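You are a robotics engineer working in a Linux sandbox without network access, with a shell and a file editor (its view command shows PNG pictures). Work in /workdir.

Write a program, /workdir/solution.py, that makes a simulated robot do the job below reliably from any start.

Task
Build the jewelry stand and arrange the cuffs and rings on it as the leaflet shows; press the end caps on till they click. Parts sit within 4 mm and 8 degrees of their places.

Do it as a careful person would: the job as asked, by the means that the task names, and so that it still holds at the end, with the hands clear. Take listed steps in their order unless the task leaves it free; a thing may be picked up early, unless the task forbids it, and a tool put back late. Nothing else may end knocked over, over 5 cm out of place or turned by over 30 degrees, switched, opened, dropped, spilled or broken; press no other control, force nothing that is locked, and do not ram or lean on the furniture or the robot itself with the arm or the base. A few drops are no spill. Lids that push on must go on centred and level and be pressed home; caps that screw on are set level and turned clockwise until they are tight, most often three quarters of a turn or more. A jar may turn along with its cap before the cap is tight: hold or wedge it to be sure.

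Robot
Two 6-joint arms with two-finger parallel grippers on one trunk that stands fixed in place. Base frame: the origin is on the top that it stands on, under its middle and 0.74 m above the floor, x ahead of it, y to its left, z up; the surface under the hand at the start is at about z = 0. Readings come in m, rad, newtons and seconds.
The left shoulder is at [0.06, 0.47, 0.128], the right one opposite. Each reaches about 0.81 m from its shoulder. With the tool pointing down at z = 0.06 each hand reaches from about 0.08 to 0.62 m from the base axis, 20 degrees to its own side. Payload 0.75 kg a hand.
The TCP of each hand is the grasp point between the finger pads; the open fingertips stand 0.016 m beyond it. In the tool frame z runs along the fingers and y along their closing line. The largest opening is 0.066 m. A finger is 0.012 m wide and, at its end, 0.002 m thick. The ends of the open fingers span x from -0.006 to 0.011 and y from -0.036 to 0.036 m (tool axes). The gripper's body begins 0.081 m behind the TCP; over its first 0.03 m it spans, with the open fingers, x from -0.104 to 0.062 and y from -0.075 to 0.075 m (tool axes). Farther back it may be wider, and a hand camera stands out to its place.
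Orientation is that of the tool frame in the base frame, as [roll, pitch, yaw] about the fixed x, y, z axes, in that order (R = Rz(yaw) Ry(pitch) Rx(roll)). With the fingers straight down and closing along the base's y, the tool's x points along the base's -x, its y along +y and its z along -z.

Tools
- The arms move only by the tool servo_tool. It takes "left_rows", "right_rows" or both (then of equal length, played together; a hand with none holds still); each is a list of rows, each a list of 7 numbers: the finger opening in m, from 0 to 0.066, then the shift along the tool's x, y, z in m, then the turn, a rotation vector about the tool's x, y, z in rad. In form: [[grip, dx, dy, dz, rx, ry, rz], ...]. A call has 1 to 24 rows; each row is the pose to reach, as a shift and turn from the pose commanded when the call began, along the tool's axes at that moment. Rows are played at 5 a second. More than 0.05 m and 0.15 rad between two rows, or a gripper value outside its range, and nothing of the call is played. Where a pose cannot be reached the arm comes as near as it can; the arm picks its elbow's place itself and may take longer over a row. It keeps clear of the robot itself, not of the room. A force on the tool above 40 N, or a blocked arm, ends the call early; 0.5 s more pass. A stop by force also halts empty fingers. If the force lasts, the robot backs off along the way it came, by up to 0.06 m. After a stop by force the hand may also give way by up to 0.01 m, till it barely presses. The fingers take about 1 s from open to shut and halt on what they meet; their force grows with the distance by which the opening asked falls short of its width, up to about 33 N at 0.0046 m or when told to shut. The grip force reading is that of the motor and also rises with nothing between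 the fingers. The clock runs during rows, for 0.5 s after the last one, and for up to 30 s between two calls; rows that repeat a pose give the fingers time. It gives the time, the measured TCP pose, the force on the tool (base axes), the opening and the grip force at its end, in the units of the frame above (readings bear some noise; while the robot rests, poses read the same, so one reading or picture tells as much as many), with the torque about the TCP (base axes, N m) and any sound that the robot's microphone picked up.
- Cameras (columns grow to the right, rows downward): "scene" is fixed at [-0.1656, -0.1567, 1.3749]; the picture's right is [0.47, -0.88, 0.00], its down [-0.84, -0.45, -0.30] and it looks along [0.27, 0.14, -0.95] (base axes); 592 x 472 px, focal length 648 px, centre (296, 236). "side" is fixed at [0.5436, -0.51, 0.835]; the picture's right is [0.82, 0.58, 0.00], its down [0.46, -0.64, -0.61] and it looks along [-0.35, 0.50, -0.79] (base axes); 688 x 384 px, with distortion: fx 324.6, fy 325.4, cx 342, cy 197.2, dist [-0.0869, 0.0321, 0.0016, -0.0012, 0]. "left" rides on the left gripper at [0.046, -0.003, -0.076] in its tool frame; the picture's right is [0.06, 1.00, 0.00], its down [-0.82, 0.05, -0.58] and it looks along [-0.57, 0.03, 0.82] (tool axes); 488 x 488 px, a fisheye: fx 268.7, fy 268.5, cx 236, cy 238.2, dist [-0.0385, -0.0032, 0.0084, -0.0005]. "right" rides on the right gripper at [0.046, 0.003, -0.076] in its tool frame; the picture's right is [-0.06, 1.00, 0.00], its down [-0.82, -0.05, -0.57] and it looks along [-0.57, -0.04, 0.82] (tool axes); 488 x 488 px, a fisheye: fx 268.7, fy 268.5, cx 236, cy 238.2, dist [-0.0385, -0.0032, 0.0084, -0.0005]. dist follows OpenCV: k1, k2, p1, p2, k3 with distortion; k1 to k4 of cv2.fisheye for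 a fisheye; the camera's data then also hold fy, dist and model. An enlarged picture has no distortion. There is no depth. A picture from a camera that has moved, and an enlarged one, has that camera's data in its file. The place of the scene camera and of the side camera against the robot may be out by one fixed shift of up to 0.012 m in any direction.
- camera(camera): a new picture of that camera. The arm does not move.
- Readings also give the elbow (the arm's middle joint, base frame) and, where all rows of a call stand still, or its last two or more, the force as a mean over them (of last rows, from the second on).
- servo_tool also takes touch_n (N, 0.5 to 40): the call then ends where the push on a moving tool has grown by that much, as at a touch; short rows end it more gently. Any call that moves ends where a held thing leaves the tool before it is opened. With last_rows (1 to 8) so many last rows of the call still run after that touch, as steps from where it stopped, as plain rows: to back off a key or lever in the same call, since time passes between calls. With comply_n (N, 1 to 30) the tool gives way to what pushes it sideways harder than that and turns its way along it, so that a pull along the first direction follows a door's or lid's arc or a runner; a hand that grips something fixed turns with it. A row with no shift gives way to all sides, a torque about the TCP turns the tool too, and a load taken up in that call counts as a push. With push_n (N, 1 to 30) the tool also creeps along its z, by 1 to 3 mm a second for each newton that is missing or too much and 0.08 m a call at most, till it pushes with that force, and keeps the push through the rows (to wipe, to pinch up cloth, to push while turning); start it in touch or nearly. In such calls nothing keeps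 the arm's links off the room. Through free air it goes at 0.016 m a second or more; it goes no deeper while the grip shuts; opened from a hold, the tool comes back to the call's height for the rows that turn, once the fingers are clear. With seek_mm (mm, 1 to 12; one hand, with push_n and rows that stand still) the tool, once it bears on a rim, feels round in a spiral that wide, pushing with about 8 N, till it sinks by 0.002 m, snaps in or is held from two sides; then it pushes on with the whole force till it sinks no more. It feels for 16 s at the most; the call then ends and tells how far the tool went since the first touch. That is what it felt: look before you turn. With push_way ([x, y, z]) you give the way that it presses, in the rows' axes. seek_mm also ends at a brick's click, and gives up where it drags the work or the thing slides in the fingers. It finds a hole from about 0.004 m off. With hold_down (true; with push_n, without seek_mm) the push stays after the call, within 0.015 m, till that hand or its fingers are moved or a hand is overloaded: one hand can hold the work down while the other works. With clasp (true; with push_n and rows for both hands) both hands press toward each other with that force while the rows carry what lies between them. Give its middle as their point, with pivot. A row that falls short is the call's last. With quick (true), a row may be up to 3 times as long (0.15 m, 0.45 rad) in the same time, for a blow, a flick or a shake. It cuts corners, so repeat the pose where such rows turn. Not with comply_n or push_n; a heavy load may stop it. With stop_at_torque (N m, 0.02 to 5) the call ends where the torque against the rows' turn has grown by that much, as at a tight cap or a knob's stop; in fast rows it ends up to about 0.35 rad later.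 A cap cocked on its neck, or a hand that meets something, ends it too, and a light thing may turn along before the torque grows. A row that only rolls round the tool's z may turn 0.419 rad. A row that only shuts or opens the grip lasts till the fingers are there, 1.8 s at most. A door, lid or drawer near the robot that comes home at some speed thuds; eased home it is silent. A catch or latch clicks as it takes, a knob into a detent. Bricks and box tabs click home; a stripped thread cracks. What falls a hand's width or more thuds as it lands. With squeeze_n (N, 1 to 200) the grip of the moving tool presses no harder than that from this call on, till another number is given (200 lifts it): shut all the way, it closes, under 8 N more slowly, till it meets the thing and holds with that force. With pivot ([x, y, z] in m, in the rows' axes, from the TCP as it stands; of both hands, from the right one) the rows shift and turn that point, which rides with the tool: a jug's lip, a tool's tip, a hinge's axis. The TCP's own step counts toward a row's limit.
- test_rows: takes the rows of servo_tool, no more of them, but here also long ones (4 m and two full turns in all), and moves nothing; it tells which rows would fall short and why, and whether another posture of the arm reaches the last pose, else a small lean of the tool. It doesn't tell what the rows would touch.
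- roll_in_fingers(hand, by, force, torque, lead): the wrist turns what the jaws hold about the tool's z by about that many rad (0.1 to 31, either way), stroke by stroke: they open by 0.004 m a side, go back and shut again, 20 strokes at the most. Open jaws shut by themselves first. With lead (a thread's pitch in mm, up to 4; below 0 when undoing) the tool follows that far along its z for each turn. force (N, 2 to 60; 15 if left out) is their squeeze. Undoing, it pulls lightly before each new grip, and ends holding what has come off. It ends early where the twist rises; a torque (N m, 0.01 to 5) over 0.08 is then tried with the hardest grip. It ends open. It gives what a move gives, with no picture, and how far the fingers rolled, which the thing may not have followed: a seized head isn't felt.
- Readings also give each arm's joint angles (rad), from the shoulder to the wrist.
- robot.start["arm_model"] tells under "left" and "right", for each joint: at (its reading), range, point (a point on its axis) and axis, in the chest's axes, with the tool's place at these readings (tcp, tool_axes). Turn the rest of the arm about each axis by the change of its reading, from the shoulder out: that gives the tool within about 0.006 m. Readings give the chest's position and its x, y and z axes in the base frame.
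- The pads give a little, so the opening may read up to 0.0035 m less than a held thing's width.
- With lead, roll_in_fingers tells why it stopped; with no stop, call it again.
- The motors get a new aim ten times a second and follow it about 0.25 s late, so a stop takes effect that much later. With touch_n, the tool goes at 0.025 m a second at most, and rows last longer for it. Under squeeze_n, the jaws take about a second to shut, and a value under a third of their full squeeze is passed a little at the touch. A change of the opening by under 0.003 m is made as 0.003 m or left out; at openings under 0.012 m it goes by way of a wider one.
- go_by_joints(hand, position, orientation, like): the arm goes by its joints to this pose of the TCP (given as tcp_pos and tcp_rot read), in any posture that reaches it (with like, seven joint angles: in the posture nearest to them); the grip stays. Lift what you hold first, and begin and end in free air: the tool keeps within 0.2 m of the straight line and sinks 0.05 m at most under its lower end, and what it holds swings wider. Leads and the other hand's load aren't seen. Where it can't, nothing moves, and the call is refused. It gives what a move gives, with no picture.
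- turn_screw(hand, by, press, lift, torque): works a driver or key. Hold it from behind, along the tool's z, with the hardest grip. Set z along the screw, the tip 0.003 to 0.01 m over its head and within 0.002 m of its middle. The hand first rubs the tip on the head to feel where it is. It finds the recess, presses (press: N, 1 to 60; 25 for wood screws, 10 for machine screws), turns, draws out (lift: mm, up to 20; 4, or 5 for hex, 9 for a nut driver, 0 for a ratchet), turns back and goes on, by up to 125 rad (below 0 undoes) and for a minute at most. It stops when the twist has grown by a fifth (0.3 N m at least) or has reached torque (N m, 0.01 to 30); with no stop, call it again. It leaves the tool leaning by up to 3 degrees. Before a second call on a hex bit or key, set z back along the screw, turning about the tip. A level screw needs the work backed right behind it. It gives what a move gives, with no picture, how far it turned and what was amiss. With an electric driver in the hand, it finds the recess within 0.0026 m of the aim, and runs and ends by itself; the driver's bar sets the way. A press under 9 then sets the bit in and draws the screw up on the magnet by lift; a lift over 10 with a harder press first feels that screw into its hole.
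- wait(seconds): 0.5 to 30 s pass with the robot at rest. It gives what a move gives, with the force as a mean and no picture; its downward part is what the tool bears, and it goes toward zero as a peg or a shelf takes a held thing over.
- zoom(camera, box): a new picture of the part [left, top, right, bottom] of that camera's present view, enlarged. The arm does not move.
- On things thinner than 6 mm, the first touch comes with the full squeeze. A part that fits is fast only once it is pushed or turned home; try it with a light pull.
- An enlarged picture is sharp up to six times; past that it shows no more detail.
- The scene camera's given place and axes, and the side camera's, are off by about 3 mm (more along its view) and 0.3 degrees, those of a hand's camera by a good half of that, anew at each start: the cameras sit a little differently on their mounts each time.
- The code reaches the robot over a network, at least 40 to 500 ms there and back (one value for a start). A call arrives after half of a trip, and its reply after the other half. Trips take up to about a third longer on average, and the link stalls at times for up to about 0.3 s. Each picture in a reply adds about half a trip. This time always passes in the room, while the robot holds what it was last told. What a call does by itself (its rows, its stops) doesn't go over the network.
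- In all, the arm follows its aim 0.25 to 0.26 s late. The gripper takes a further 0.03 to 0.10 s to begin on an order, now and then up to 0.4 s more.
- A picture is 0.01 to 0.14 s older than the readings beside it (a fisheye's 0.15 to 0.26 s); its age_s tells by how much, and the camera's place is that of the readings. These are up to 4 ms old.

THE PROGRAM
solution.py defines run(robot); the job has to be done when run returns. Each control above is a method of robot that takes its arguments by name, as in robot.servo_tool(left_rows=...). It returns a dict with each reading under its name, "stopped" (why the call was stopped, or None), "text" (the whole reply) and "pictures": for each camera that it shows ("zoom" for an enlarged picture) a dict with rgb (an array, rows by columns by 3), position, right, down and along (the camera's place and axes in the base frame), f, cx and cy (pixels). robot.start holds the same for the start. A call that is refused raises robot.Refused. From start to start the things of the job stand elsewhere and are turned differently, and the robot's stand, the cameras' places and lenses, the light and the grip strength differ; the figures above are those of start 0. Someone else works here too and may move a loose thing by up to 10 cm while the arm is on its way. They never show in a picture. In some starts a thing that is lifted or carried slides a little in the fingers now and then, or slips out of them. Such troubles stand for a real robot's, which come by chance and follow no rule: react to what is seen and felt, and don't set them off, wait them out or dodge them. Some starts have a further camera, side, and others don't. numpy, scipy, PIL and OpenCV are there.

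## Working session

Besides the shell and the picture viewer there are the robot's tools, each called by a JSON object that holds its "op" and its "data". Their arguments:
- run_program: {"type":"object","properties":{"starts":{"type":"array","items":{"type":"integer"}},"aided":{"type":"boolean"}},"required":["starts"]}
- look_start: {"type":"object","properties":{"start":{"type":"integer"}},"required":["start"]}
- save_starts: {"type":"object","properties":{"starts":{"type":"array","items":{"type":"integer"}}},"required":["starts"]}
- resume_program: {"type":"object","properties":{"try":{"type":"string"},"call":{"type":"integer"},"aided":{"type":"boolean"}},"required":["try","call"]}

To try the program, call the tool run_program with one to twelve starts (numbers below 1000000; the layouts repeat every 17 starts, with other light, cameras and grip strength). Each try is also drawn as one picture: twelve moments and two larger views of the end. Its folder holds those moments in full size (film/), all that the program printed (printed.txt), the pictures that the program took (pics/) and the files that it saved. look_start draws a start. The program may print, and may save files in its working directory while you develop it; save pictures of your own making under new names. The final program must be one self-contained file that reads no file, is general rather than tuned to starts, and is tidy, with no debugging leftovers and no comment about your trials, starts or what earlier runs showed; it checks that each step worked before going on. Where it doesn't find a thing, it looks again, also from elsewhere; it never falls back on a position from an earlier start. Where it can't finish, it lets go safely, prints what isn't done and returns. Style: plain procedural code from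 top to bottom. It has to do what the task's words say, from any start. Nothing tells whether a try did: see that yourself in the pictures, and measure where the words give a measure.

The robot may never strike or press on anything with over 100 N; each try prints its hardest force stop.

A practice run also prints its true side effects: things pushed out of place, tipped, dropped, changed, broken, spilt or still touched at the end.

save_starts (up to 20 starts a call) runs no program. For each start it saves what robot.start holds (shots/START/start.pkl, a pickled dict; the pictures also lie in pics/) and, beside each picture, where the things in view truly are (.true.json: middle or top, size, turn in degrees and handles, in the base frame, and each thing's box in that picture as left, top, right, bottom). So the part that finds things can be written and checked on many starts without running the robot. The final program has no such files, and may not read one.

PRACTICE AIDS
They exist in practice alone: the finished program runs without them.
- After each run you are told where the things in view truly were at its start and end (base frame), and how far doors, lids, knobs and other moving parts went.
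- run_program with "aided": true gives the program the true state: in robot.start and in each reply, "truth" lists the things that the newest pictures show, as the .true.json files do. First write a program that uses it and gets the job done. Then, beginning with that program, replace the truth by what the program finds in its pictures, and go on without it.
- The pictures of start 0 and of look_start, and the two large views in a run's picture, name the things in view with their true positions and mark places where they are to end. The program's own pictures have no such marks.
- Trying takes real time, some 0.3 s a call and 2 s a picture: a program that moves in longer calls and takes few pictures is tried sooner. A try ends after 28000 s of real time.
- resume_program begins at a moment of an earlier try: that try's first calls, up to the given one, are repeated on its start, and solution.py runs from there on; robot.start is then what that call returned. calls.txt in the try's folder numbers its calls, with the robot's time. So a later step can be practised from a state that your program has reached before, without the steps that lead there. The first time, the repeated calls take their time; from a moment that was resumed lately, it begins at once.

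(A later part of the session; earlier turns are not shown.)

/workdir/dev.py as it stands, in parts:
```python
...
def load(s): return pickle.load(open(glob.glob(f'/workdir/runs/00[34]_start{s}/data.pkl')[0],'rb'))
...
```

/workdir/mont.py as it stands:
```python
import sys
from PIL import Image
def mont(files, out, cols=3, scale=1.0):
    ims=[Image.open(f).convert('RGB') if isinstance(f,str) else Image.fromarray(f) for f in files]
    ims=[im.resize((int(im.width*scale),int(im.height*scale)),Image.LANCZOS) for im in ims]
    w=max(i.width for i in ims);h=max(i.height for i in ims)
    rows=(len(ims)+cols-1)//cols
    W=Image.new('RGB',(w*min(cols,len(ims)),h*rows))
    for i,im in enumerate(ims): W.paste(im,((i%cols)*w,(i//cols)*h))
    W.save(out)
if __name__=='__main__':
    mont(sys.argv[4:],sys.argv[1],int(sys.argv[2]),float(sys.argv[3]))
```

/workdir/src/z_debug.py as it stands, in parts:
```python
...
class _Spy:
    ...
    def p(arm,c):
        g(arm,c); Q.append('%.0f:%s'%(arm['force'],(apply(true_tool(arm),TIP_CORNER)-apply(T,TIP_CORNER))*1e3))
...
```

```bash
cd /workdir; grep -a "found\|PLAN\|PUT\|sight\|flip\|SETB" runs/030_start1060/log.txt | cut -c1-230 | sed -n 1,110p
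```

```text
4    found velvet bar [-126.   338.4   25.1][-0. -0.  5.] m0.53 err[-0.   0.4  0.1] tilt 0/0
4    found pink dish [-183.6  166.5   22.2][ 1. -0.  0.] m0.63 err[0.4 0.5 0.2] tilt 1/0
4    found teal cuff [-209.8 -157.2   19.1][ 0. -0.  4.] m0.65 err[ 0.2 -0.2 -0.9] tilt 0/0
4    found green ring [ -28.2 -172.2   13.5][0. 0. 0.] m0.55 err[-0.2 -0.2 -0.5] tilt 0/0
4    found red ring [ -10.  -264.4   13.5][-0. -0. -0.] m0.55 err[ 0.  -0.4 -0.5] tilt 0/0
4    found walnut upright [ 52.5 323.1  63.8][ 0. -0. 26.] m0.54 err[ 0.5  0.1 -0.2] tilt 0/0
4    found walnut upright [-47.6 217.3  63.9][ -0.  -0. 146.] m0.51 err[ 0.4  0.3 -0.1] tilt 0/0
4    found walnut cone [  74.9 -235.2   47. ][-0.  0. -0.] m0.44 err[-0.1 -0.2 -0. ] tilt 0/0
4    found walnut cone [  75.  -180.1   47. ][0. 0. 0.] m0.44 err[-0.  -0.1 -0. ] tilt 0/0
4    found gold cuff [-225.7  -54.1   19.1][ 0. -0. -1.] m0.57 err[ 0.3 -0.1 -0.9] tilt 0/0
4    found gold cap [-104.9  162.5   16. ][ -0.  -1. 104.] m0.59 err[ 0.1  0.5 -0. ] tilt 1/0
4    found gold cap [-179.9  230.6   16. ][  0.  -1. 117.] m0.54 err[ 0.1  0.6 -0. ] tilt 1/0
4    found gold ring [-161.5   73.4   13.5][ 0. -0. -0.] m0.56 err[ 0.5  0.4 -0.5] tilt 1/0
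4    found black cuff [-208.7 -288.6   19.1][0. 0. 6.] m0.41 err[ 0.4 -0.6 -0.9] tilt 0/0
4    found silver cuff [-139.5 -325.7   28.1][ -0.   0. 163.] m0.43 err[ 0.5 -0.8 -0.9] tilt 0/0
4    found silver ring [ -43.1 -366.9   13.5][-0. -0.  0.] m0.52 err[ 1.9 -1.9 -0.5] tilt 0/0
132 PLAN 65 walnut upright right cost 4.5 direct w16 tilts 50 50 0.3s
142   flip 69 walnut upright top 1.35 False
142   sight 69 walnut upright 0.60/0.38 0.61/0.42 0.60/0.35 0.60/0.38 0.75/0.68 moved [ 0.1  1.1 -0.4  0.  -0.1  0.4] [-47.5 218.4  63.4][ -0.  -0. 146.] err[ 0.5  1.4 -0.6] tilt 0/0
147   sight 73 walnut upright 0.64/0.37 0.65/0.41 0.64/0.37 moved [ 0.2  0.8  0.2  0.1 -0.2  0. ] [-47.3 219.2  63.7][ -0.  -0. 146.] err[ 0.7  2.2 -0.3] tilt 0/0
224   sight 132 walnut upright 0.75/0.52 0.76/0.54 0.76/0.53 moved [ 2.  -0.5  0.5 -0.1 -0.1  0.1] [ 36.9 -85.1  71.5][-1. -0. 90.] err[ 0.9 -0.1  0.5] tilt 1/0
224 PUT walnut upright seated [ 36.9 -85.1  71.5][-1. -0. 90.]
224 PLAN 132 walnut upright left cost 1.1 direct w36 tilts 10 10 0.3s
240   flip 138 walnut upright top 0.39 False
240   sight 138 walnut upright 0.65/0.60 0.65/0.60 0.51/0.48 moved [-0.8 -0.  -0.  -0.  -0.2  0.1] [ 51.7 323.1  63.8][ 0. -0. 27.] err[-0.3  0.1 -0.2] tilt 0/0
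245   flip 142 walnut upright top 0.35 False
245   sight 142 walnut upright 0.66/0.60 0.66/0.61 0.50/0.47 moved [ 0.1  0.  -0.2  0.   0.1 -0.2] [ 51.8 323.1  63.6][ 0. -0. 26.] err[-0.2  0.1 -0.4] tilt 0/0
284   flip 166 walnut upright seated 0.49 False
284   sight 166 walnut upright 0.64/0.62 0.65/0.63 0.55/0.50 moved [ 0.4 -0.2 -0.2  0.2 -0.1  0.1] [35.5 86.  70.8][  0.  -0. -90.] err[-0.5  0.  -0.2] tilt 0/0
284 PUT walnut upright seated [35.5 86.  70.8][  0.  -0. -90.]
284 PLAN 166 velvet bar left cost 2.5 direct w32 tilts 30 30 0.7s
293   sight 170 velvet bar 0.76/0.46 0.63/0.46 0.77/0.50 0.77/0.59 0.76/0.57 0.77/0.62 0.75/0.51 moved [ 1.8 -3.1  0.5  0.2 -0.2  0.2] [-124.3  335.3   25.6][ 0. -1.  5.] err[1.7 0.3 0.6] tilt 1/11
298   sight 174 velvet bar 0.76/0.48 0.56/0.40 0.76/0.48 0.77/0.48 0.77/0.49 0.75/0.48 0.76/0.48 moved [ 0.   0.2 -0.1 -0.1  0.1  0.1] [-124.2  335.5   25.5][ 0. -1.  5.] err[1.8 0.5 0.5] tilt 1/11
339   sight 205 velvet bar 0.82/0.71 moved [ 0.7  0.2 -0.7  0.1  0.1  0.1] [36.1  0.6 97.3][ 0. -0. 90.] err[ 0.1 -0.4 -0.7] tilt 0/15
339 PUT velvet bar seated [36.1  0.6 97.3][ 0. -0. 90.]
339 PLAN 205 gold cap right cost 2.9 direct w42 tilts 21 20 0.6s
358 SETBACK 211 the gold cap isn't where it was
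358   sight 211 gold cap 0.05/0.03 0.05/0.04 0.05/0.04 moved [0. 0. 0. 0. 0. 0.] None 
376    found gold cap [-108.8   64.3   16. ][ -0.  -0. 102.] m0.53 err[ 0.2  0.3 -0. ] tilt 0/0
376 PLAN 228 gold cap right cost 1.4 direct w22 tilts 0 0 0.6s
391   flip 232 gold cap top 0.28 False
391   sight 232 gold cap 0.59/0.50 0.70/0.63 0.59/0.50 0.66/0.62 0.40/0.36 moved [ 0.2 -0.   0.2 -0.   0.   0.1] [-108.6   64.2   16.2][ -0.  -0. 102.] err[0.4 0.2 0.2] tilt 0/0
395   flip 236 gold cap top 0.45 False
395   sight 236 gold cap 0.64/0.58 0.65/0.62 0.42/0.38 moved [-0.1  0.3  0.2 -0.1 -0.1 -0.2] [-108.6   64.6   16.4][ -0.  -0. 102.] err[0.4 0.6 0.4] tilt 0/0
433   flip 262 gold cap seated 0.50 False
433   sight 262 gold cap 0.82/0.81 0.84/0.84 0.49/0.44 moved [-0.4 -0.4 -0.1 -0.   0.2 -0.1] [ 35.4 -85.3 123.9][  0.   0. -90.] err[-0.6 -0.3 -0.1] tilt 1/0
433 PUT gold cap seated [ 35.4 -85.3 123.9][  0.   0. -90.]
460 PLAN 284 gold cap left cost 2.3 direct w42 tilts 11 10 0.3s
475   flip 290 gold cap top 0.34 False
475   sight 290 gold cap 0.77/0.71 0.57/0.47 0.77/0.71 0.77/0.71 0.42/0.40 moved [ 0.1  0.3 -0.4 -0.1 -0.  -0.6] [-179.8  230.9   15.5][  0.  -1. 116.] err[ 0.2  0.9 -0.5] tilt 1/0
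478   flip 293 gold cap top 0.42 False
478   sight 293 gold cap 0.73/0.67 0.52/0.41 0.75/0.69 0.74/0.69 0.43/0.38 moved [-0.2  0.5  0.7  0.2 -0.   0. ] [-180.   231.4   16.3][  0.  -1. 116.] err[0.  1.4 0.3] tilt 1/0
645 SETBACK 427 the gold cap doesn't go in
674   flip 447 gold cap top 0.41 False
674   sight 447 gold cap 0.71/0.67 0.73/0.68 0.43/0.38 moved [-0.2  0.2  0.7  0.   0.3 -0. ] [-245.8  108.7    7.7][  0.  -0. 180.] err[0.2 0.7 0.7] tilt 0/0
674 PUT gold cap aside [-245.8  108.7    7.7][  0.  -0. 180.]
686 PLAN 461 gold cap left cost 1.7 direct w42 tilts 10 10 0.5s
699   flip 465 gold cap top 0.46 False
699   sight 465 gold cap 0.70/0.68 0.73/0.70 0.44/0.41 moved [-0.1 -0.2 -0.3 -0.   0.1  0.3] [-245.9  108.5    7.4][   0.   -0. -180.] err[0.1 0.5 0.4] tilt 0/0
702   flip 468 gold cap top 0.38 False
702   sight 468 gold cap 0.73/0.71 0.76/0.73 0.43/0.36 moved [-0.3  0.6  1.   0.1  0.5 -0.4] [-246.2  109.1    8.3][  0.  -1. 180.] err[-0.2  1.1  1.3] tilt 1/0
886 SETBACK 617 the gold cap doesn't go in
911   flip 634 gold cap top 0.48 False
911   sight 634 gold cap 0.73/0.70 0.75/0.73 0.45/0.44 moved [-0.1  0.5  0.7 -0.   0.4  0. ] [-245.5  108.6    7.7][   0.   -0. -180.] err[0.5 1.6 0.7] tilt 0/0
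911 PUT gold cap aside [-245.5  108.6    7.7][   0.   -0. -180.]
923 PLAN 648 gold cap left cost 1.7 direct w42 tilts 10 10 0.5s
937   flip 652 gold cap top 0.57 False
937   sight 652 gold cap 0.82/0.81 0.85/0.84 0.50/0.43 moved [-0.1 -1.3 -0.5 -0.  -0.4  0.1] [-245.7  107.3    7.2][   0.    0. -180.] err[0.3 0.3 0.2] tilt 0/0
940   flip 655 gold cap top 0.67 False
940   sight 655 gold cap 0.81/0.79 0.83/0.80 0.51/0.41 moved [-0.1 -0.3 -0.2  0.1 -0.5  0.1] [-245.8  107.     7. ][   0.    0. -180.] err[ 0.2  0.  -0. ] tilt 0/0
1133 SETBACK 807 the gold cap doesn't go in
1163   flip 828 gold cap top 0.50 False
1163   sight 828 gold cap 0.84/0.83 0.84/0.83 0.46/0.40 moved [-2.   0.2 -0.4  0.  -0.1  0.1] [-247.8  108.     6.6][-0.  0.  0.] err[ 0.2  1.  -0.4] tilt 0/0
1163 PUT gold cap aside [-247.8  108.     6.6][-0.  0.  0.]
1175 PLAN 842 gold cap left cost 2.4 direct w42 tilts 10 10 0.4s
1187   flip 846 gold cap top 0.39 False
1187   sight 846 gold cap 0.74/0.71 0.76/0.73 0.43/0.39 moved [ 0.   0.1  0.4  0.   0.2 -0.4] [-247.7  108.     7. ][-0.  0. -0.] err[ 0.3  1.  -0. ] tilt 0/0
1190   flip 849 gold cap top 0.39 False
1190   sight 849 gold cap 0.73/0.70 0.75/0.71 0.43/0.34 moved [-0.3  0.4  1.   0.1  0.6  0.1] [-248.   108.4    8. ][-0.  1. -0.] err[-0.   1.4  1. ] tilt 1/0
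1380 SETBACK 1003 the gold cap doesn't go in
1405   flip 1020 gold cap top 0.34 False
1405   sight 1020 gold cap 0.72/0.70 0.74/0.71 0.42/0.36 moved [ 0.2  0.2  0.6 -0.   0.4  0.1] [-245.   107.6    7.6][-0.  0.  0.] err[-0.   1.6  0.6] tilt 1/0
1405 PUT gold cap aside [-245.   107.6    7.6][-0.  0.  0.]
1416 PLAN 1034 gold cap left cost 1.8 direct w42 tilts 10 10 0.5s
1431   flip 1038 gold cap top 0.52 False
1431   sight 1038 gold cap 0.82/0.81 0.86/0.85 0.48/0.41 moved [-0.  -1.  -0.6 -0.  -0.4  0.1] [-245.   106.6    7. ][-0. -0.  0.] err[-0.   0.6  0. ] tilt 0/0
1434   flip 1041 gold cap top 0.59 False
1434   sight 1041 gold cap 0.80/0.79 0.82/0.81 0.49/0.40 moved [-0.3 -0.3  0.   0.  -0.3  0.1] [-245.3  106.3    7.1][-0. -0.  0.] err[-0.3  0.3  0.1] tilt 1/0
1615 SETBACK 1184 the gold cap doesn't go in
1643   flip 1203 gold cap top 0.37 False
1643   sight 1203 gold cap 0.72/0.71 0.75/0.73 0.43/0.39 moved [-0.4  1.6  1.2  0.   0.4 -0.1] [-245.4  109.     8.2][  0.  -1. 180.] err[0.6 1.  1.2] tilt 1/0
1643 PUT gold cap aside [-245.4  109.     8.2][  0.  -1. 180.]
1654 PLAN 1217 gold cap left cost 1.6 direct w42 tilts 9 10 0.4s
1668   flip 1221 gold cap top 0.53 False
1668   sight 1221 gold cap 0.80/0.79 0.86/0.84 0.49/0.43 moved [ 0.1 -1.2 -0.8  0.  -0.5  0.2] [-245.2  107.8    7.4][   0.   -0. -180.] err[ 0.8 -0.2  0.4] tilt 0/0
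1671   flip 1224 gold cap top 0.64 False
1671   sight 1224 gold cap 0.81/0.80 0.83/0.81 0.51/0.41 moved [-0.3 -0.2 -0.2  0.  -0.4  0.2] [-245.5  107.6    7.2][   0.    0. -180.] err[ 0.5 -0.4  0.2] tilt 0/0
1876 SETBACK 1385 the gold cap doesn't go in
1911   flip 1409 gold cap top 0.41 False
1911   sight 1409 gold cap 0.69/0.68 0.71/0.68 0.43/0.37 moved [-0.4  0.3  0.6 -0.   0.3 -0. ] [-245.5  108.7    7.6][-0.  0. -0.] err[0.5 1.7 0.6] tilt 1/0
1911 PUT gold cap aside [-245.5  108.7    7.6][-0.  0. -0.]
1922 PLAN 1423 gold cap left cost 1.7 direct w42 tilts 10 10 0.4s
1936   flip 1427 gold cap top 0.49 False
1936   sight 1427 gold cap 0.83/0.82 0.87/0.85 0.48/0.42 moved [-0.3 -1.1 -0.7  0.  -0.4  0.2] [-245.7  107.6    6.9][-0.  0.  0.] err[ 0.3  0.6 -0.1] tilt 0/0
1938   flip 1430 gold cap top 0.57 False
1938   sight 1430 gold cap 0.83/0.82 0.85/0.83 0.49/0.40 moved [-0.2 -0.2  0.  -0.  -0.4  0. ] [-246.   107.4    7. ][-0. -0.  0.] err[ 0.   0.4 -0. ] tilt 0/0
2116 SETBACK 1571 the gold cap doesn't go in
2142   flip 1589 gold cap top 0.33 False
2142   sight 1589 gold cap 0.70/0.68 0.72/0.70 0.41/0.37 moved [0.1 0.4 0.4 0.  0.3 0.2] [-245.5  107.7    7.4][   0.   -0. -179.] err[0.5 1.7 0.4] tilt 0/0
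2142 PUT gold cap aside [-245.5  107.7    7.4][   0.   -0. -179.]
```

```bash
cd /workdir; grep -a " lower \| aim " runs/030_start1060/log.txt | cut -c1-150 | sed -n 20,125p; grep -a -i "upright" runs/030_start1060/printed.txt | head; ls runs/030_start1060/ov | sed -n 1,5p; cat tr.py
```

```text
496   aim 0.58 goal [0.1 0.4 0. ] err[ 0.1  0.  -0. ] tilt 0/1
503   aim 0.68 goal [0.1 0.4 0. ] err[-0.8  0.2  0.4] tilt 0/0
508   lower 312 8.6 of 9 [ 36.   85.3 132.6][  0.  -1. -94.] err[-0.   0.3  0.6] tilt 1/0
518   lower 320 8.4 of 9 [ 35.8  85.4 132.4][  1.  -1. -94.] err[-0.2  0.4  0.4] tilt 1/0
530   lower 330 8.6 of 9 [ 35.6  85.6 132.6][  0.  -1. -94.] err[-0.4  0.6  0.6] tilt 1/0
533   aim 0.61 goal [0.1 0.4 0. ] err[-0.8  0.5  0.7] tilt 0/1
536   aim 0.74 goal [0.1 0.4 0. ] err[-0.4  0.5  0.5] tilt 0/1
542   lower 341 9.6 of 9 [ 33.5  85.9 133.7][  0.  -1. -94.] err[-0.5  0.9  0.7] tilt 1/0
548   lower 346 9.9 of 9 [ 35.8  85.1 134. ][  0.  -0. -94.] err[-0.2  1.1  1. ] tilt 1/0
558   lower 354 9.7 of 9 [ 35.5  86.5 133.8][  0.  -0. -94.] err[-0.5  0.5  0.8] tilt 0/0
561   aim 0.60 goal [0.1 0.4 0. ] err[ 0.3 -0.3  0.2] tilt 0/0
564   aim 0.70 goal [0.1 0.4 0. ] err[-0.6  0.4  0.6] tilt 0/0
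569   lower 364 9.3 of 9 [ 34.3  84.3 133.3][  0.  -1. -94.] err[-0.7  0.3  0.3] tilt 1/1
579   lower 372 9.1 of 9 [ 36.6  85.1 133.2][  0.  -0. -94.] err[-0.4  0.1  0.2] tilt 0/0
590   lower 381 9.2 of 9 [ 35.2  86.8 133.2][  1.  -1. -94.] err[ 0.2 -0.2  0.2] tilt 1/1
593   aim 0.60 goal [ 0.1  0.4 -0. ] err[-0.1  0.4 -0.5] tilt 0/1
596   aim 0.73 goal [ 0.1  0.4 -0. ] err[-0.  -0.4  0.2] tilt 0/0
609   lower 397 8.5 of 9 [ 35.8  83.3 132.5][  1.  -1. -94.] err[-0.2  0.3  0.5] tilt 1/0
620   lower 406 9.3 of 9 [ 37.5  87.5 133.3][  0.  -0. -94.] err[-0.5  0.5  0.3] tilt 1/0
626   lower 411 8.8 of 9 [ 33.8  84.7 132.9][  0.  -1. -94.] err[-0.2 -0.3 -0.1] tilt 1/0
629   aim 0.61 goal [0.1 0.4 0. ] err[-0.8  0.6  0.1] tilt 0/1
632   aim 0.87 goal [0.1 0.4 0. ] err[-0.8  0.1  0.3] tilt 0/0
637   lower 421 9.2 of 9 [ 36.5  83.1 133.2][  0.  -0. -94.] err[-0.5  0.1  0.2] tilt 1/0
644   lower 426 9.5 of 9 [ 36.1  88.1 133.5][  1.  -1. -94.] err[0.1 0.1 0.5] tilt 1/0
658   aim  goal [ 0.  0. -0.] err[0.6 1.1 0.1] tilt 1/1
661   aim  goal [ 0.  0. -0.] err[ 0.9  1.  -0.1] tilt 0/1
669   lower 443 0.2 of 0 [-245.5  108.4    7.2][  0.   0. 180.] err[0.5 0.4 0.2] tilt 0/1
716   aim 0.56 goal [ 0.1  0.4 -0. ] err[-0.   0.9 -0.9] tilt 2/1
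719   aim 0.75 goal [ 0.1  0.4 -0. ] err[-0.   0.8 -1. ] tilt 0/1
726   lower 485 7.6 of 9 [ 35.3  85.7 131.7][  0.  -0. -94.] err[-0.7  0.7 -1.3] tilt 1/2
735   lower 492 7.3 of 9 [ 35.   83.4 131.4][  0.  -1. -94.] err[ 0.   1.4 -0.6] tilt 1/2
743   lower 498 8.0 of 9 [ 36.5  85.3 132.1][  1.  -1. -94.] err[-0.5  1.3 -0.9] tilt 1/2
746   aim 0.77 goal [0.1 0.4 0. ] err[-0.2  1.2  0.2] tilt 2/1
750   aim 0.84 goal [0.1 0.4 0. ] err[-0.6  0.3  0.2] tilt 0/0
764   lower 516 8.2 of 9 [ 34.5  86.5 132.3][  0.  -1. -94.] err[-0.5  0.5  0.3] tilt 1/0
771   lower 522 9.0 of 9 [ 35.9  83.8 133.1][  0.  -1. -94.] err[-0.1  0.8  0.1] tilt 1/0
777   lower 527 7.9 of 9 [ 35.9  86.3 132. ][  0.  -1. -94.] err[-0.1  1.3 -0. ] tilt 1/0
780   aim 0.61 goal [0.1 0.4 0. ] err[-0.7  1.6 -1.3] tilt 2/1
784   aim 0.71 goal [0.1 0.4 0. ] err[-0.5  1.1 -1.4] tilt 0/2
796   lower 543 7.7 of 9 [ 34.2  84.4 131.8][  1.  -1. -94.] err[-0.8  1.4 -1.2] tilt 1/2
804   lower 549 7.9 of 9 [ 37.9  83.8 132. ][  1.  -1. -94.] err[-0.1  0.8 -1. ] tilt 1/2
813   lower 557 6.1 of 9 [ 35.2  86.1 130.2][  0.  -1. -94.] err[ 0.2  1.1 -0.8] tilt 1/3
816   aim 0.69 goal [0.1 0.4 0. ] err[-0.   0.7  0.8] tilt 2/2
822   aim 0.83 goal [0.1 0.4 0. ] err[0.1 1.2 0.6] tilt 0/0
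831   lower 572 9.3 of 9 [ 34.8  84.1 133.4][  0.  -0. -94.] err[-0.2  1.1  0.4] tilt 0/0
844   lower 583 8.9 of 9 [ 36.3  85.3 133. ][  0.  -0. -94.] err[-0.7  1.3 -0. ] tilt 0/0
860   lower 595 9.0 of 9 [ 34.3  85.1 133. ][  1.  -1. -94.] err[-0.7  1.1  0. ] tilt 1/1
862   aim 0.61 goal [ 0.1  0.4 -0. ] err[-0.6  0.8 -0.1] tilt 0/1
867   aim 0.70 goal [ 0.1  0.4 -0. ] err[0.1 1.  0.4] tilt 0/1
874   lower 608 9.0 of 9 [ 37.8  83.  133.1][  1.  -1. -94.] err[-0.2  1.   0.1] tilt 1/0
884   lower 616 8.9 of 9 [ 35.7  86.8 133. ][  0.  -1. -94.] err[-0.3  0.8 -0. ] tilt 1/0
898   aim  goal [ 0.  0. -0.] err[ 1.1  0.6 -0.2] tilt 1/0
902   aim  goal [ 0.  0. -0.] err[0.1 0.6 0.5] tilt 0/1
907   lower 630 0.2 of 0 [-245.4  108.2    7.2][   0.    0. -180.] err[0.6 1.2 0.2] tilt 0/1
964   aim 0.61 goal [0.1 0.4 0. ] err[ 0.1  0.8 -0.2] tilt 0/1
967   aim 0.67 goal [0.1 0.4 0. ] err[-0.4  1.   0.4] tilt 0/0
973   lower 674 9.1 of 9 [ 35.3  84.  133.2][-0.  1. 86.] err[-0.7  1.   0.2] tilt 1/0
982   lower 682 9.3 of 9 [ 35.3  85.2 133.4][-0.  1. 86.] err[-0.7  0.2  0.4] tilt 1/0
996   lower 693 9.1 of 9 [ 35.6  85.  133.2][-0.  1. 86.] err[-0.4  1.   0.2] tilt 1/0
999   aim 0.66 goal [0.1 0.4 0. ] err[-0.6  1.4 -0.4] tilt 0/1
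1003   aim 0.72 goal [0.1 0.4 0. ] err[-0.5  0.7  0.3] tilt 0/1
1011   lower 706 9.1 of 9 [ 35.2  84.7 133.1][-1.  1. 86.] err[0.2 0.7 0.1] tilt 1/1
1022   lower 715 8.7 of 9 [ 35.8  83.8 132.7][-0.  1. 86.] err[-0.2  0.8 -0.3] tilt 1/0
1030   lower 721 9.2 of 9 [ 35.5  86.4 133.2][-0.  1. 86.] err[-0.5  1.4  0.2] tilt 1/0
1032   aim 0.64 goal [0.1 0.4 0. ] err[-1.   1.3 -0.2] tilt 0/0
1036   aim 0.74 goal [0.1 0.4 0. ] err[-0.2  1.4  0.2] tilt 0/1
1046   lower 735 9.6 of 9 [ 33.8  84.  133.6][-0.  1. 86.] err[-0.2  1.   0.6] tilt 1/0
1056   lower 743 10.0 of 9 [ 37.6  84.  134. ][-0.  1. 86.] err[-0.4  1.   1. ] tilt 1/0
1067   lower 752 9.0 of 9 [ 34.1  85.5 133.1][-0.  1. 86.] err[-0.9  1.5  0.1] tilt 1/0
1070   aim 0.60 goal [0.1 0.4 0. ] err[-0.1  1.4  0.4] tilt 0/1
1073   aim 0.88 goal [0.1 0.4 0. ] err[-0.5  1.1  0.6] tilt 0/1
1082   lower 765 8.5 of 9 [ 34.6  83.9 132.6][-0.  1. 86.] err[-0.4  0.9  0.6] tilt 1/0
1092   lower 773 9.9 of 9 [ 35.9  86.9 133.9][-0.  0. 86.] err[-1.1  0.9 -0.1] tilt 0/0
1100   lower 780 9.6 of 9 [ 33.   87.7 133.6][-0.  0. 86.] err[-1.   0.7  0.6] tilt 0/0
1104   aim 0.64 goal [ 0.1  0.4 -0. ] err[-0.2  1.1  0.1] tilt 0/1
1109   aim 0.74 goal [ 0.1  0.4 -0. ] err[-0.5  1.4 -0. ] tilt 0/0
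1120   lower 797 9.6 of 9 [ 36.3  83.8 133.6][-0.  0. 86.] err[-0.7  0.8  0.6] tilt 1/0
1131   lower 806 9.3 of 9 [ 35.8  87.3 133.3][-0.  1. 86.] err[-0.2  1.3  0.3] tilt 1/0
1145   aim  goal [ 0.  0. -0.] err[ 2.9  1.3 -3.9] tilt 10/0
1152   aim  goal [ 0.  0. -0.] err[ 2.4  1.1 -4.1] tilt 0/10
1158   lower 824 -2.1 of 0 [-245.7  107.8    5. ][-0.  0.  0.] err[ 2.3  0.8 -4. ] tilt 0/10
1204   aim 0.60 goal [ 0.1  0.4 -0. ] err[-0.1  0.7  0.8] tilt 1/1
1208   aim 0.84 goal [ 0.1  0.4 -0. ] err[-0.5  0.6  0. ] tilt 0/0
1216   lower 867 9.1 of 9 [ 35.4  84.1 133.2][-0.  1. 86.] err[-0.6  1.1  0.2] tilt 1/0
1224   lower 874 9.1 of 9 [ 34.6  84.7 133.1][-0.  0. 86.] err[-0.4  0.7  0.1] tilt 1/0
1236   lower 883 9.2 of 9 [ 36.1  84.4 133.2][-0.  1. 86.] err[0.1 0.4 0.2] tilt 1/0
1239   aim 0.58 goal [0.1 0.4 0. ] err[0.2 0.6 0.6] tilt 0/1
1242   aim 0.80 goal [0.1 0.4 0. ] err[-0.4  1.1  0.7] tilt 0/1
1254   lower 899 9.1 of 9 [ 35.3  84.8 133.2][-0.  1. 86.] err[0.3 0.8 0.2] tilt 1/0
1268   lower 910 9.2 of 9 [ 36.1  85.1 133.3][-0.  0. 86.] err[0.1 1.1 0.3] tilt 0/0
1277   lower 917 9.1 of 9 [ 36.2  86.4 133.2][-0.  0. 86.] err[0.2 0.4 0.2] tilt 1/0
1280   aim 0.64 goal [0.1 0.4 0. ] err[-0.7  1.1  0.1] tilt 0/1
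1284   aim 0.81 goal [0.1 0.4 0. ] err[-0.2  0.3  0.6] tilt 0/1
1291   lower 929 9.1 of 9 [ 33.9  83.3 133.1][-0.  1. 86.] err[-0.1  0.3  0.1] tilt 1/0
1297   lower 934 9.2 of 9 [ 36.9  85.  133.3][-0.  0. 86.] err[-0.1  1.   0.3] tilt 1/0
1308   lower 943 9.1 of 9 [ 34.4  87.4 133.1][-0.  0. 86.] err[-0.6  0.4  0.1] tilt 1/0
1311   aim 0.68 goal [0.1 0.4 0. ] err[-0.5  1.3  0.3] tilt 0/1
1317   aim 0.80 goal [0.1 0.4 0. ] err[-0.6  1.2  0. ] tilt 0/1
1329   lower 961 9.3 of 9 [ 35.3  83.8 133.3][-0.  1. 86.] err[-0.7  0.8  0.3] tilt 1/0
1339   lower 969 9.4 of 9 [ 37.1  86.3 133.4][-0.  1. 86.] err[-0.9  1.3  0.4] tilt 1/0
1354   lower 981 9.2 of 9 [ 33.5  86.  133.2][-0.  1. 86.] err[-0.5  1.   0.2] tilt 1/0
1357   aim 0.66 goal [ 0.1  0.4 -0. ] err[-0.3  0.8 -0. ] tilt 0/1
1361   aim 0.80 goal [ 0.1  0.4 -0. ] err[-0.5  1.3  0.3] tilt 0/1
1370   lower 995 9.2 of 9 [ 37.2  83.6 133.2][-0.  1. 86.] err[-0.8  0.6  0.2] tilt 1/0
1379   lower 1002 8.9 of 9 [ 34.8  87.5 133. ][-0.  1. 86.] err[-0.2  1.5 -0. ] tilt 1/0
1393   aim  goal [ 0.  0. -0.] err[0.5 0.6 0. ] tilt 1/1
013.jpg
016.jpg
019.jpg
022.jpg
026.jpg
import sys,glob,pickle,numpy as np
np.set_printoptions(precision=0,suppress=True,linewidth=200)
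r,a,b=sys.argv[1],int(sys.argv[2]),int(sys.argv[3]); names=sys.argv[4:]; last=None
for f in sorted(glob.glob(f'/workdir/runs/{r}/ov/[0-9]*.pkl'),key=lambda f:int(f.split('/')[-1][:-4])):
    n=int(f.split('/')[-1][:-4])
    if not a<=n<=b: continue
    d=pickle.load(open(f,'rb')); T=d['truth']; T=T['things'] if isinstance(T,dict) else T
    s=' '.join('%s%s t%s'%(t['name'].split()[0][:3],((np.array(t['centre'])-d['O'])*1e3).round().astype(int).tolist(),t.get('tilt')) for t in T if any(k in t['name'] for k in names)).replace(', ',',')
    own=' '.join('%s'%(p[:3,3]*1e3).round(1).tolist() for k,p in d['parts'] if p is not None and names[0] in k)
    if (s,own)!=last: print(n,s,'| own',own)
    last=s,own
```

```bash
cd /workdir; python3 mont.py /tmp/m.png 2 0.8 runs/030_start1060/ov/302.jpg runs/030_start1060/ov/308.jpg runs/030_start1060/ov/1859.jpg runs/030_start1060/ov/1862.jpg
```

```text
(no output)
```

View /tmp/m.png

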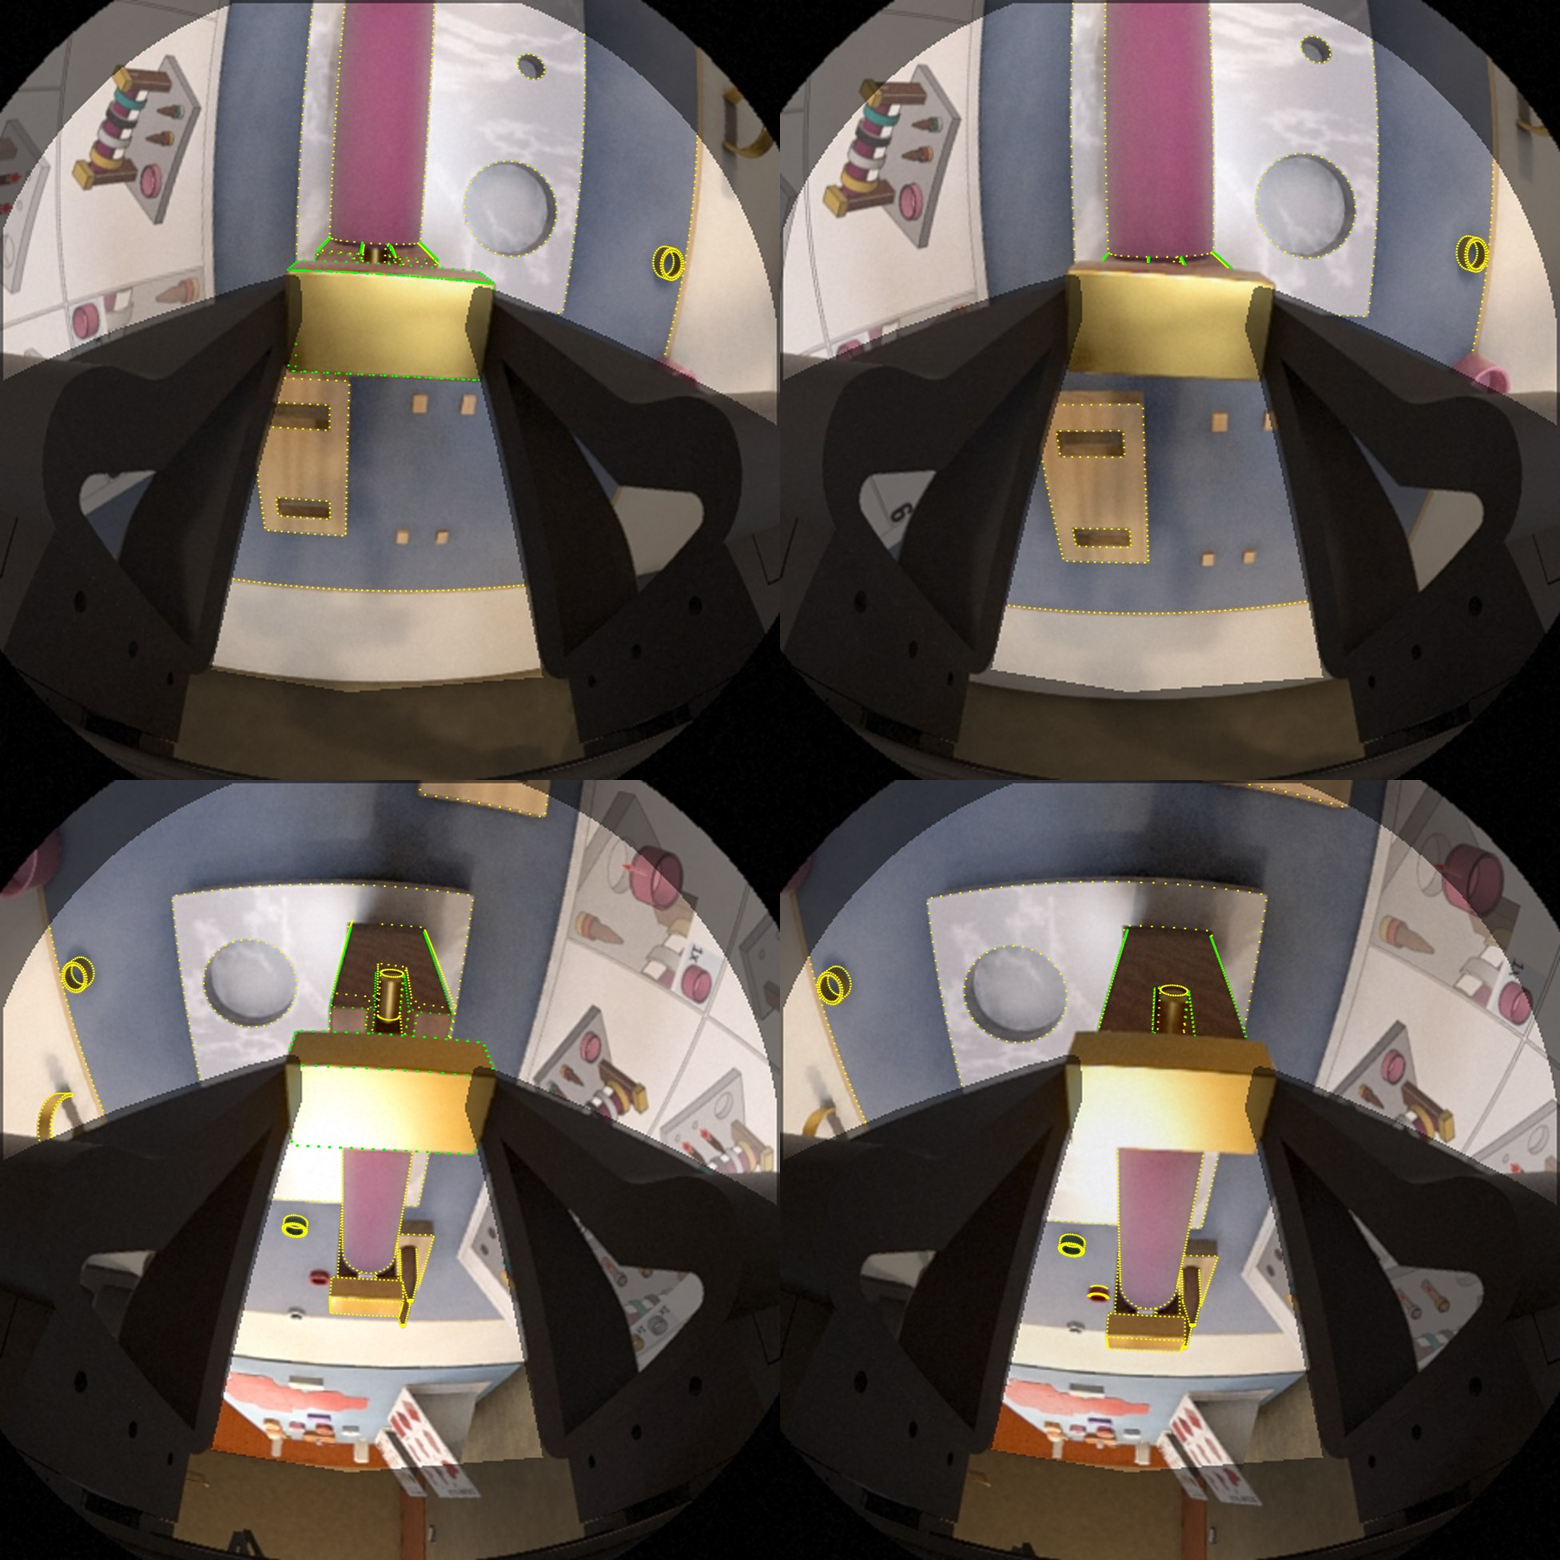

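```bash
cd /workdir; cat > /tmp/a.py <<'E'
import sys,glob,pickle,numpy as np
r=sys.argv[1]; last=None
for f in sorted(glob.glob(f'/workdir/runs/{r}/ov/[0-9]*.pkl'),key=lambda f:int(f.split('/')[-1][:-4])):
    n=int(f.split('/')[-1][:-4])
    if not 160<n<int(sys.argv[2]): continue
    d=pickle.load(open(f,'rb')); T=d['truth']; T=T['things'] if isinstance(T,dict) else T
    s=' '.join('%s %s'%(((np.array(t['centre'])-d['O'])*1e3).round().astype(int).tolist(),{k:v for k,v in t.items() if k in('turn','tilt','yaw')}) for t in T if 'upright' in t['name'])
    own=' '.join('%s %.1f'%((p[:3,3]*1e3).round(1).tolist(),np.degrees(np.arctan2(p[1,0],p[0,0]))) for k,p in d['parts'] if p is not None and 'upright' in k)
    if (s,own)!=last: print(n,s,'| own',own)
    last=s,own
E
python3 /tmp/a.py 030_start1060 1900
```

```text
166 [36, 86, 71] {'yaw': 90.0, 'tilt': 0} [36, -85, 71] {'yaw': -90.0, 'tilt': 0} | own [35.1, 86.3, 71.0] -90.0 [36.9, -85.1, 71.5] 90.3
170 [36, 86, 71] {'yaw': 90.0, 'tilt': 0} [36, -85, 71] {'yaw': -90.0, 'tilt': 0} | own [35.5, 86.0, 70.8] -89.9 [36.9, -85.1, 71.5] 90.3
201 [36, 87, 71] {'yaw': 90.0, 'tilt': 1} [36, -85, 71] {'yaw': -90.0, 'tilt': 0} | own [35.5, 86.0, 70.8] -89.9 [36.9, -85.1, 71.5] 90.3
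205 [36, 86, 71] {'yaw': 90.0, 'tilt': 0} [36, -86, 71] {'yaw': -90.0, 'tilt': 1} | own [35.5, 86.0, 70.8] -89.9 [36.9, -85.1, 71.5] 90.3
211 [36, 86, 71] {'yaw': 90.0, 'tilt': 0} [36, -86, 71] {'yaw': -90.0, 'tilt': 1} | own [35.6, 86.1, 70.9] -89.4 [35.8, -86.5, 70.9] 89.9
262 [36, 86, 71] {'yaw': 90.0, 'tilt': 0} [36, -86, 71] {'yaw': -90.0, 'tilt': 0} | own [35.6, 86.1, 70.9] -89.4 [35.8, -86.5, 70.9] 89.9
265 [36, 86, 71] {'yaw': 90.0, 'tilt': 0} [36, -86, 71] {'yaw': -90.0, 'tilt': 0} | own [35.2, 86.7, 71.0] -94.1 [35.8, -86.5, 70.9] 89.9
284 [36, 86, 71] {'yaw': 90.0, 'tilt': 0} [36, -85, 71] {'yaw': -90.0, 'tilt': 0} | own [35.2, 86.7, 71.0] -94.1 [35.8, -86.5, 70.9] 89.9
333 [36, 86, 71] {'yaw': 89.0, 'tilt': 0} [36, -85, 71] {'yaw': -90.0, 'tilt': 0} | own [35.2, 86.7, 71.0] -94.1 [35.8, -86.5, 70.9] 89.9
357 [35, 85, 71] {'yaw': 91.0, 'tilt': 1} [36, -85, 71] {'yaw': -90.0, 'tilt': 0} | own [35.2, 86.7, 71.0] -94.1 [35.8, -86.5, 70.9] 89.9
384 [35, 85, 71] {'yaw': 90.0, 'tilt': 1} [36, -86, 71] {'yaw': -90.0, 'tilt': 0} | own [35.2, 86.7, 71.0] -94.1 [35.8, -86.5, 70.9] 89.9
501 [36, 86, 71] {'yaw': 90.0, 'tilt': 0} [36, -86, 71] {'yaw': -90.0, 'tilt': 0} | own [35.2, 86.7, 71.0] -94.1 [35.8, -86.5, 70.9] 89.9
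530 [35, 86, 71] {'yaw': 89.0, 'tilt': 0} [36, -86, 71] {'yaw': -90.0, 'tilt': 0} | own [35.2, 86.7, 71.0] -94.1 [35.8, -86.5, 70.9] 89.9
560 [35, 85, 71] {'yaw': 88.0, 'tilt': 1} [36, -86, 71] {'yaw': -90.0, 'tilt': 0} | own [35.2, 86.7, 71.0] -94.1 [35.8, -86.5, 70.9] 89.9
598 [35, 85, 71] {'yaw': 89.0, 'tilt': 1} [36, -86, 71] {'yaw': -90.0, 'tilt': 0} | own [35.2, 86.7, 71.0] -94.1 [35.8, -86.5, 70.9] 89.9
623 [36, 85, 71] {'yaw': 90.0, 'tilt': 1} [36, -86, 71] {'yaw': -90.0, 'tilt': 0} | own [35.2, 86.7, 71.0] -94.1 [35.8, -86.5, 70.9] 89.9
783 [35, 85, 71] {'yaw': 89.0, 'tilt': 2} [36, -86, 71] {'yaw': -90.0, 'tilt': 0} | own [35.2, 86.7, 71.0] -94.1 [35.8, -86.5, 70.9] 89.9
813 [35, 85, 71] {'yaw': 90.0, 'tilt': 2} [36, -86, 71] {'yaw': -90.0, 'tilt': 0} | own [35.2, 86.7, 71.0] -94.1 [35.8, -86.5, 70.9] 89.9
886 [35, 85, 71] {'yaw': 90.0, 'tilt': 1} [36, -86, 71] {'yaw': -90.0, 'tilt': 0} | own [35.2, 86.7, 71.0] -94.1 [35.8, -86.5, 70.9] 89.9
920 [36, 85, 71] {'yaw': 90.0, 'tilt': 1} [36, -86, 71] {'yaw': -90.0, 'tilt': 0} | own [35.2, 86.7, 71.0] -94.1 [35.8, -86.5, 70.9] 89.9
946 [35, 85, 71] {'yaw': 90.0, 'tilt': 1} [36, -86, 71] {'yaw': -90.0, 'tilt': 0} | own [35.2, 86.7, 71.0] -94.1 [35.8, -86.5, 70.9] 89.9
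1080 [36, 85, 71] {'yaw': 90.0, 'tilt': 1} [36, -86, 71] {'yaw': -90.0, 'tilt': 0} | own [35.2, 86.7, 71.0] -94.1 [35.8, -86.5, 70.9] 89.9
1139 [36, 86, 71] {'yaw': 89.0, 'tilt': 0} [36, -86, 71] {'yaw': -90.0, 'tilt': 0} | own [35.2, 86.7, 71.0] -94.1 [35.8, -86.5, 70.9] 89.9
1190 [36, 85, 71] {'yaw': 90.0, 'tilt': 1} [36, -86, 71] {'yaw': -90.0, 'tilt': 0} | own [35.2, 86.7, 71.0] -94.1 [35.8, -86.5, 70.9] 89.9
1303 [36, 84, 71] {'yaw': 90.0, 'tilt': 2} [36, -86, 71] {'yaw': -90.0, 'tilt': 0} | own [35.2, 86.7, 71.0] -94.1 [35.8, -86.5, 70.9] 89.9
1362 [36, 85, 71] {'yaw': 90.0, 'tilt': 1} [36, -86, 71] {'yaw': -90.0, 'tilt': 0} | own [35.2, 86.7, 71.0] -94.1 [35.8, -86.5, 70.9] 89.9
1683 [36, 85, 71] {'yaw': 90.0, 'tilt': 0} [36, -86, 71] {'yaw': -90.0, 'tilt': 0} | own [35.2, 86.7, 71.0] -94.1 [35.8, -86.5, 70.9] 89.9
1716 [36, 85, 71] {'yaw': 90.0, 'tilt': 1} [36, -86, 71] {'yaw': -90.0, 'tilt': 0} | own [35.2, 86.7, 71.0] -94.1 [35.8, -86.5, 70.9] 89.9
1750 [35, 85, 71] {'yaw': 90.0, 'tilt': 1} [36, -86, 71] {'yaw': -90.0, 'tilt': 0} | own [35.2, 86.7, 71.0] -94.1 [35.8, -86.5, 70.9] 89.9
1842 [36, 85, 71] {'yaw': 90.0, 'tilt': 1} [36, -86, 71] {'yaw': -90.0, 'tilt': 0} | own [35.2, 86.7, 71.0] -94.1 [35.8, -86.5, 70.9] 89.9
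1862 [36, 85, 71] {'yaw': 90.0, 'tilt': 1} [36, -86, 71] {'yaw': -90.0, 'tilt': 0} | own [35.3, 83.9, 71.2] -90.1 [35.8, -86.5, 70.9] 89.9
1873 [36, 85, 71] {'yaw': 90.0, 'tilt': 0} [36, -86, 71] {'yaw': -90.0, 'tilt': 0} | own [35.3, 83.9, 71.2] -90.1 [35.8, -86.5, 70.9] 89.9
```

```bash
cd /workdir; cat > /tmp/a.py <<'E'
import sys,glob,pickle,numpy as np,collections
C=collections.Counter(); D=[]
for r in sorted(glob.glob('/workdir/runs/030*')+glob.glob('/workdir/runs/02[3-9]*')):
    seen=set()
    for f in glob.glob(r+'/ov/[0-9]*.pkl'):
        d=pickle.load(open(f,'rb'))
        if not d['truth'] or not d['held'] or 'cap' not in d['held'][0] or d['O'] is None: continue
        T=d['truth']; T=T['things'] if isinstance(T,dict) else T
        for t in T:
            if 'upright' in t['name']:
                c=(np.array(t['centre'])-d['O'])*1e3
                if abs(c[0]-35)>5 or np.abs(d['tool'][1,3]*1e3-c[1])>30: continue
                own=[p for k,p in d['parts'] if p is not None and 'upright' in k and abs(p[1,3]*1e3-c[1])<10]
                if own and (c[1]>0) not in seen:
                    seen.add(c[1]>0); p=own[0]
                    D.append((t['yaw']%180-90,np.degrees(np.arctan2(p[1,0],p[0,0]))%180-90,c[0]-35,p[0,3]*1e3-35,abs(c[1])-86,abs(p[1,3]*1e3)-86))
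D=np.array(D); np.set_printoptions(precision=1,suppress=True); print(D); print(D.std(0),(D[:,::2]-D[:,1::2]).std(0),np.corrcoef(D.T)[[0,2,4],[1,3,5]])
E
python3 /tmp/a.py
```

```text
[[ 0.   1.9 -0.   0.4  0.  -0.1]
 [ 0.   0.7  1.   0.4  0.   0.6]
 [ 0.   0.4  1.   1.1 -1.  -0.6]
 [ 0.   0.6  1.   0.5  0.   0.2]
 [ 0.   0.5 -0.   0.3  0.   1.1]
 [ 0.  -0.1 -0.   0.6  0.   0.1]
 [ 0.  -0.1 -0.   1.4  0.   0.7]
 [ 0.   3.6 -0.  -0.8  0.   0.6]
 [ 0.   0.1 -0.   0.3  0.   0. ]
 [ 0.   1.3  1.   0.7  0.  -0.5]
 [ 0.   0.4 -0.   0.3  0.  -0.5]
 [ 0.   0.1 -0.   0.6  0.  -0. ]
 [ 0.   0.3 -0.   0.3  0.  -0. ]
 [ 0.  -0.1 -0.   0.2  0.  -0.5]
 [ 0.  -0.4 -0.  -0.2  0.   0.5]
 [ 0.   0.2  1.   0.4  0.   0.1]
 [ 0.   0.2 -0.  -0.3  0.   0.1]
 [ 0.  -0.2 -0.  -0.1  0.  -0.3]
 [ 0.   0.4 -0.  -0.3  0.   1.1]
 [ 0.  -0.  -0.   0.5  2.   1. ]
 [ 0.   0.2 -0.  -0.4  0.  -0.2]
 [ 0.   0.5 -0.   0.5  0.   0.5]
 [ 0.   0.  -0.   0.2  0.  -0.2]
 [ 0.  -0.1  1.   0.4  0.   0.8]
 [ 0.   1.8  1.   0.5 -1.  -1.9]
 [ 0.   0.  -0.  -0.1  0.   0.6]
 [ 0.  -0.1 -0.   0.4  0.   0.9]
 [ 0.   0.3 -0.   0.6  1.  -0.8]
 [ 0.   0.  -0.   0.2 -1.   0.3]
 [ 0.  -0.9 -0.  -0.3  0.   0.5]
 [ 0.   0.3  1.   0.5  0.  -0.3]
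 [ 0.   0.7 -0.  -0.1  0.   0.3]
 [ 0.  -0.2 -0.  -0.4  0.   0. ]
 [ 0.   0.5 -0.  -0.4  0.   0.4]
 [ 0.   0.2 -0.  -0.1  0.  -0.5]
 [ 0.   0.6 -0.   0.1  0.   0.7]
 [ 0.   0.5 -0.   0.5  0.   0. ]
 [ 0.  -0.1 -0.   0.2  0.  -0.2]
 [ 0.   0.2  1.   0.8  0.   0.5]
 [ 0.  -0.   1.   0.7  0.  -0.3]
 [ 0.   0.3 -0.  -0.1  0.   0.5]
 [ 0.   0.3 -0.   0.3  0.   0.2]
 [ 0.   0.3 -0.   0.2 -1.  -0.3]
 [ 0.   0.1 -0.   0.4  0.  -0.1]
 [ 0.   0.3 -0.  -0.1  0.  -0.1]
 [ 0.  -0.1 -0.   0.6  0.  -0.3]
 [ 0.   0.1 -0.  -0.1  0.  -0.3]
 [ 0.   0.5 -0.  -0.4  0.   0.2]
 [ 0.  -0.3  1.   0.6  0.   1.2]
 [ 0.   0.2 -0.   0.4  0.   0.4]
 [ 0.  -4.1  1.   0.2 -1.   0.7]
 [ 0.  -0.1  1.   0.8  0.   0.5]
 [ 0.   0.2 -0.   0.1  1.   0.3]
 [ 0.   0.2 -0.   0.1  0.   0. ]
 [ 0.   0.3 -0.  -0.2  0.  -0.6]
 [ 0.  -0.1  1.   0.1  0.   0.7]
 [ 0.   0.1 -1.  -0.6  1.   0. ]
 [ 0.   0.4 -0.   0.3  0.   1. ]
 [ 0.   0.5 -0.  -0.1  0.   1.4]
 [ 0.   0.2 -0.   0.5  0.  -0.2]
 [ 0.  -0.   1.   0.8  0.   0. ]
 [ 0.   0.1  1.   0.6  0.   0.2]]
[0.  0.8 0.5 0.4 0.4 0.6] [0.8 0.4 0.6] [nan 0.5 0.2]
numpy/lib/_function_base_impl.py:3065: RuntimeWarning: invalid value encountered in divide
  c /= stddev[:, None]
numpy/lib/_function_base_impl.py:3066: RuntimeWarning: invalid value encountered in divide
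  c /= stddev[None, :]
```

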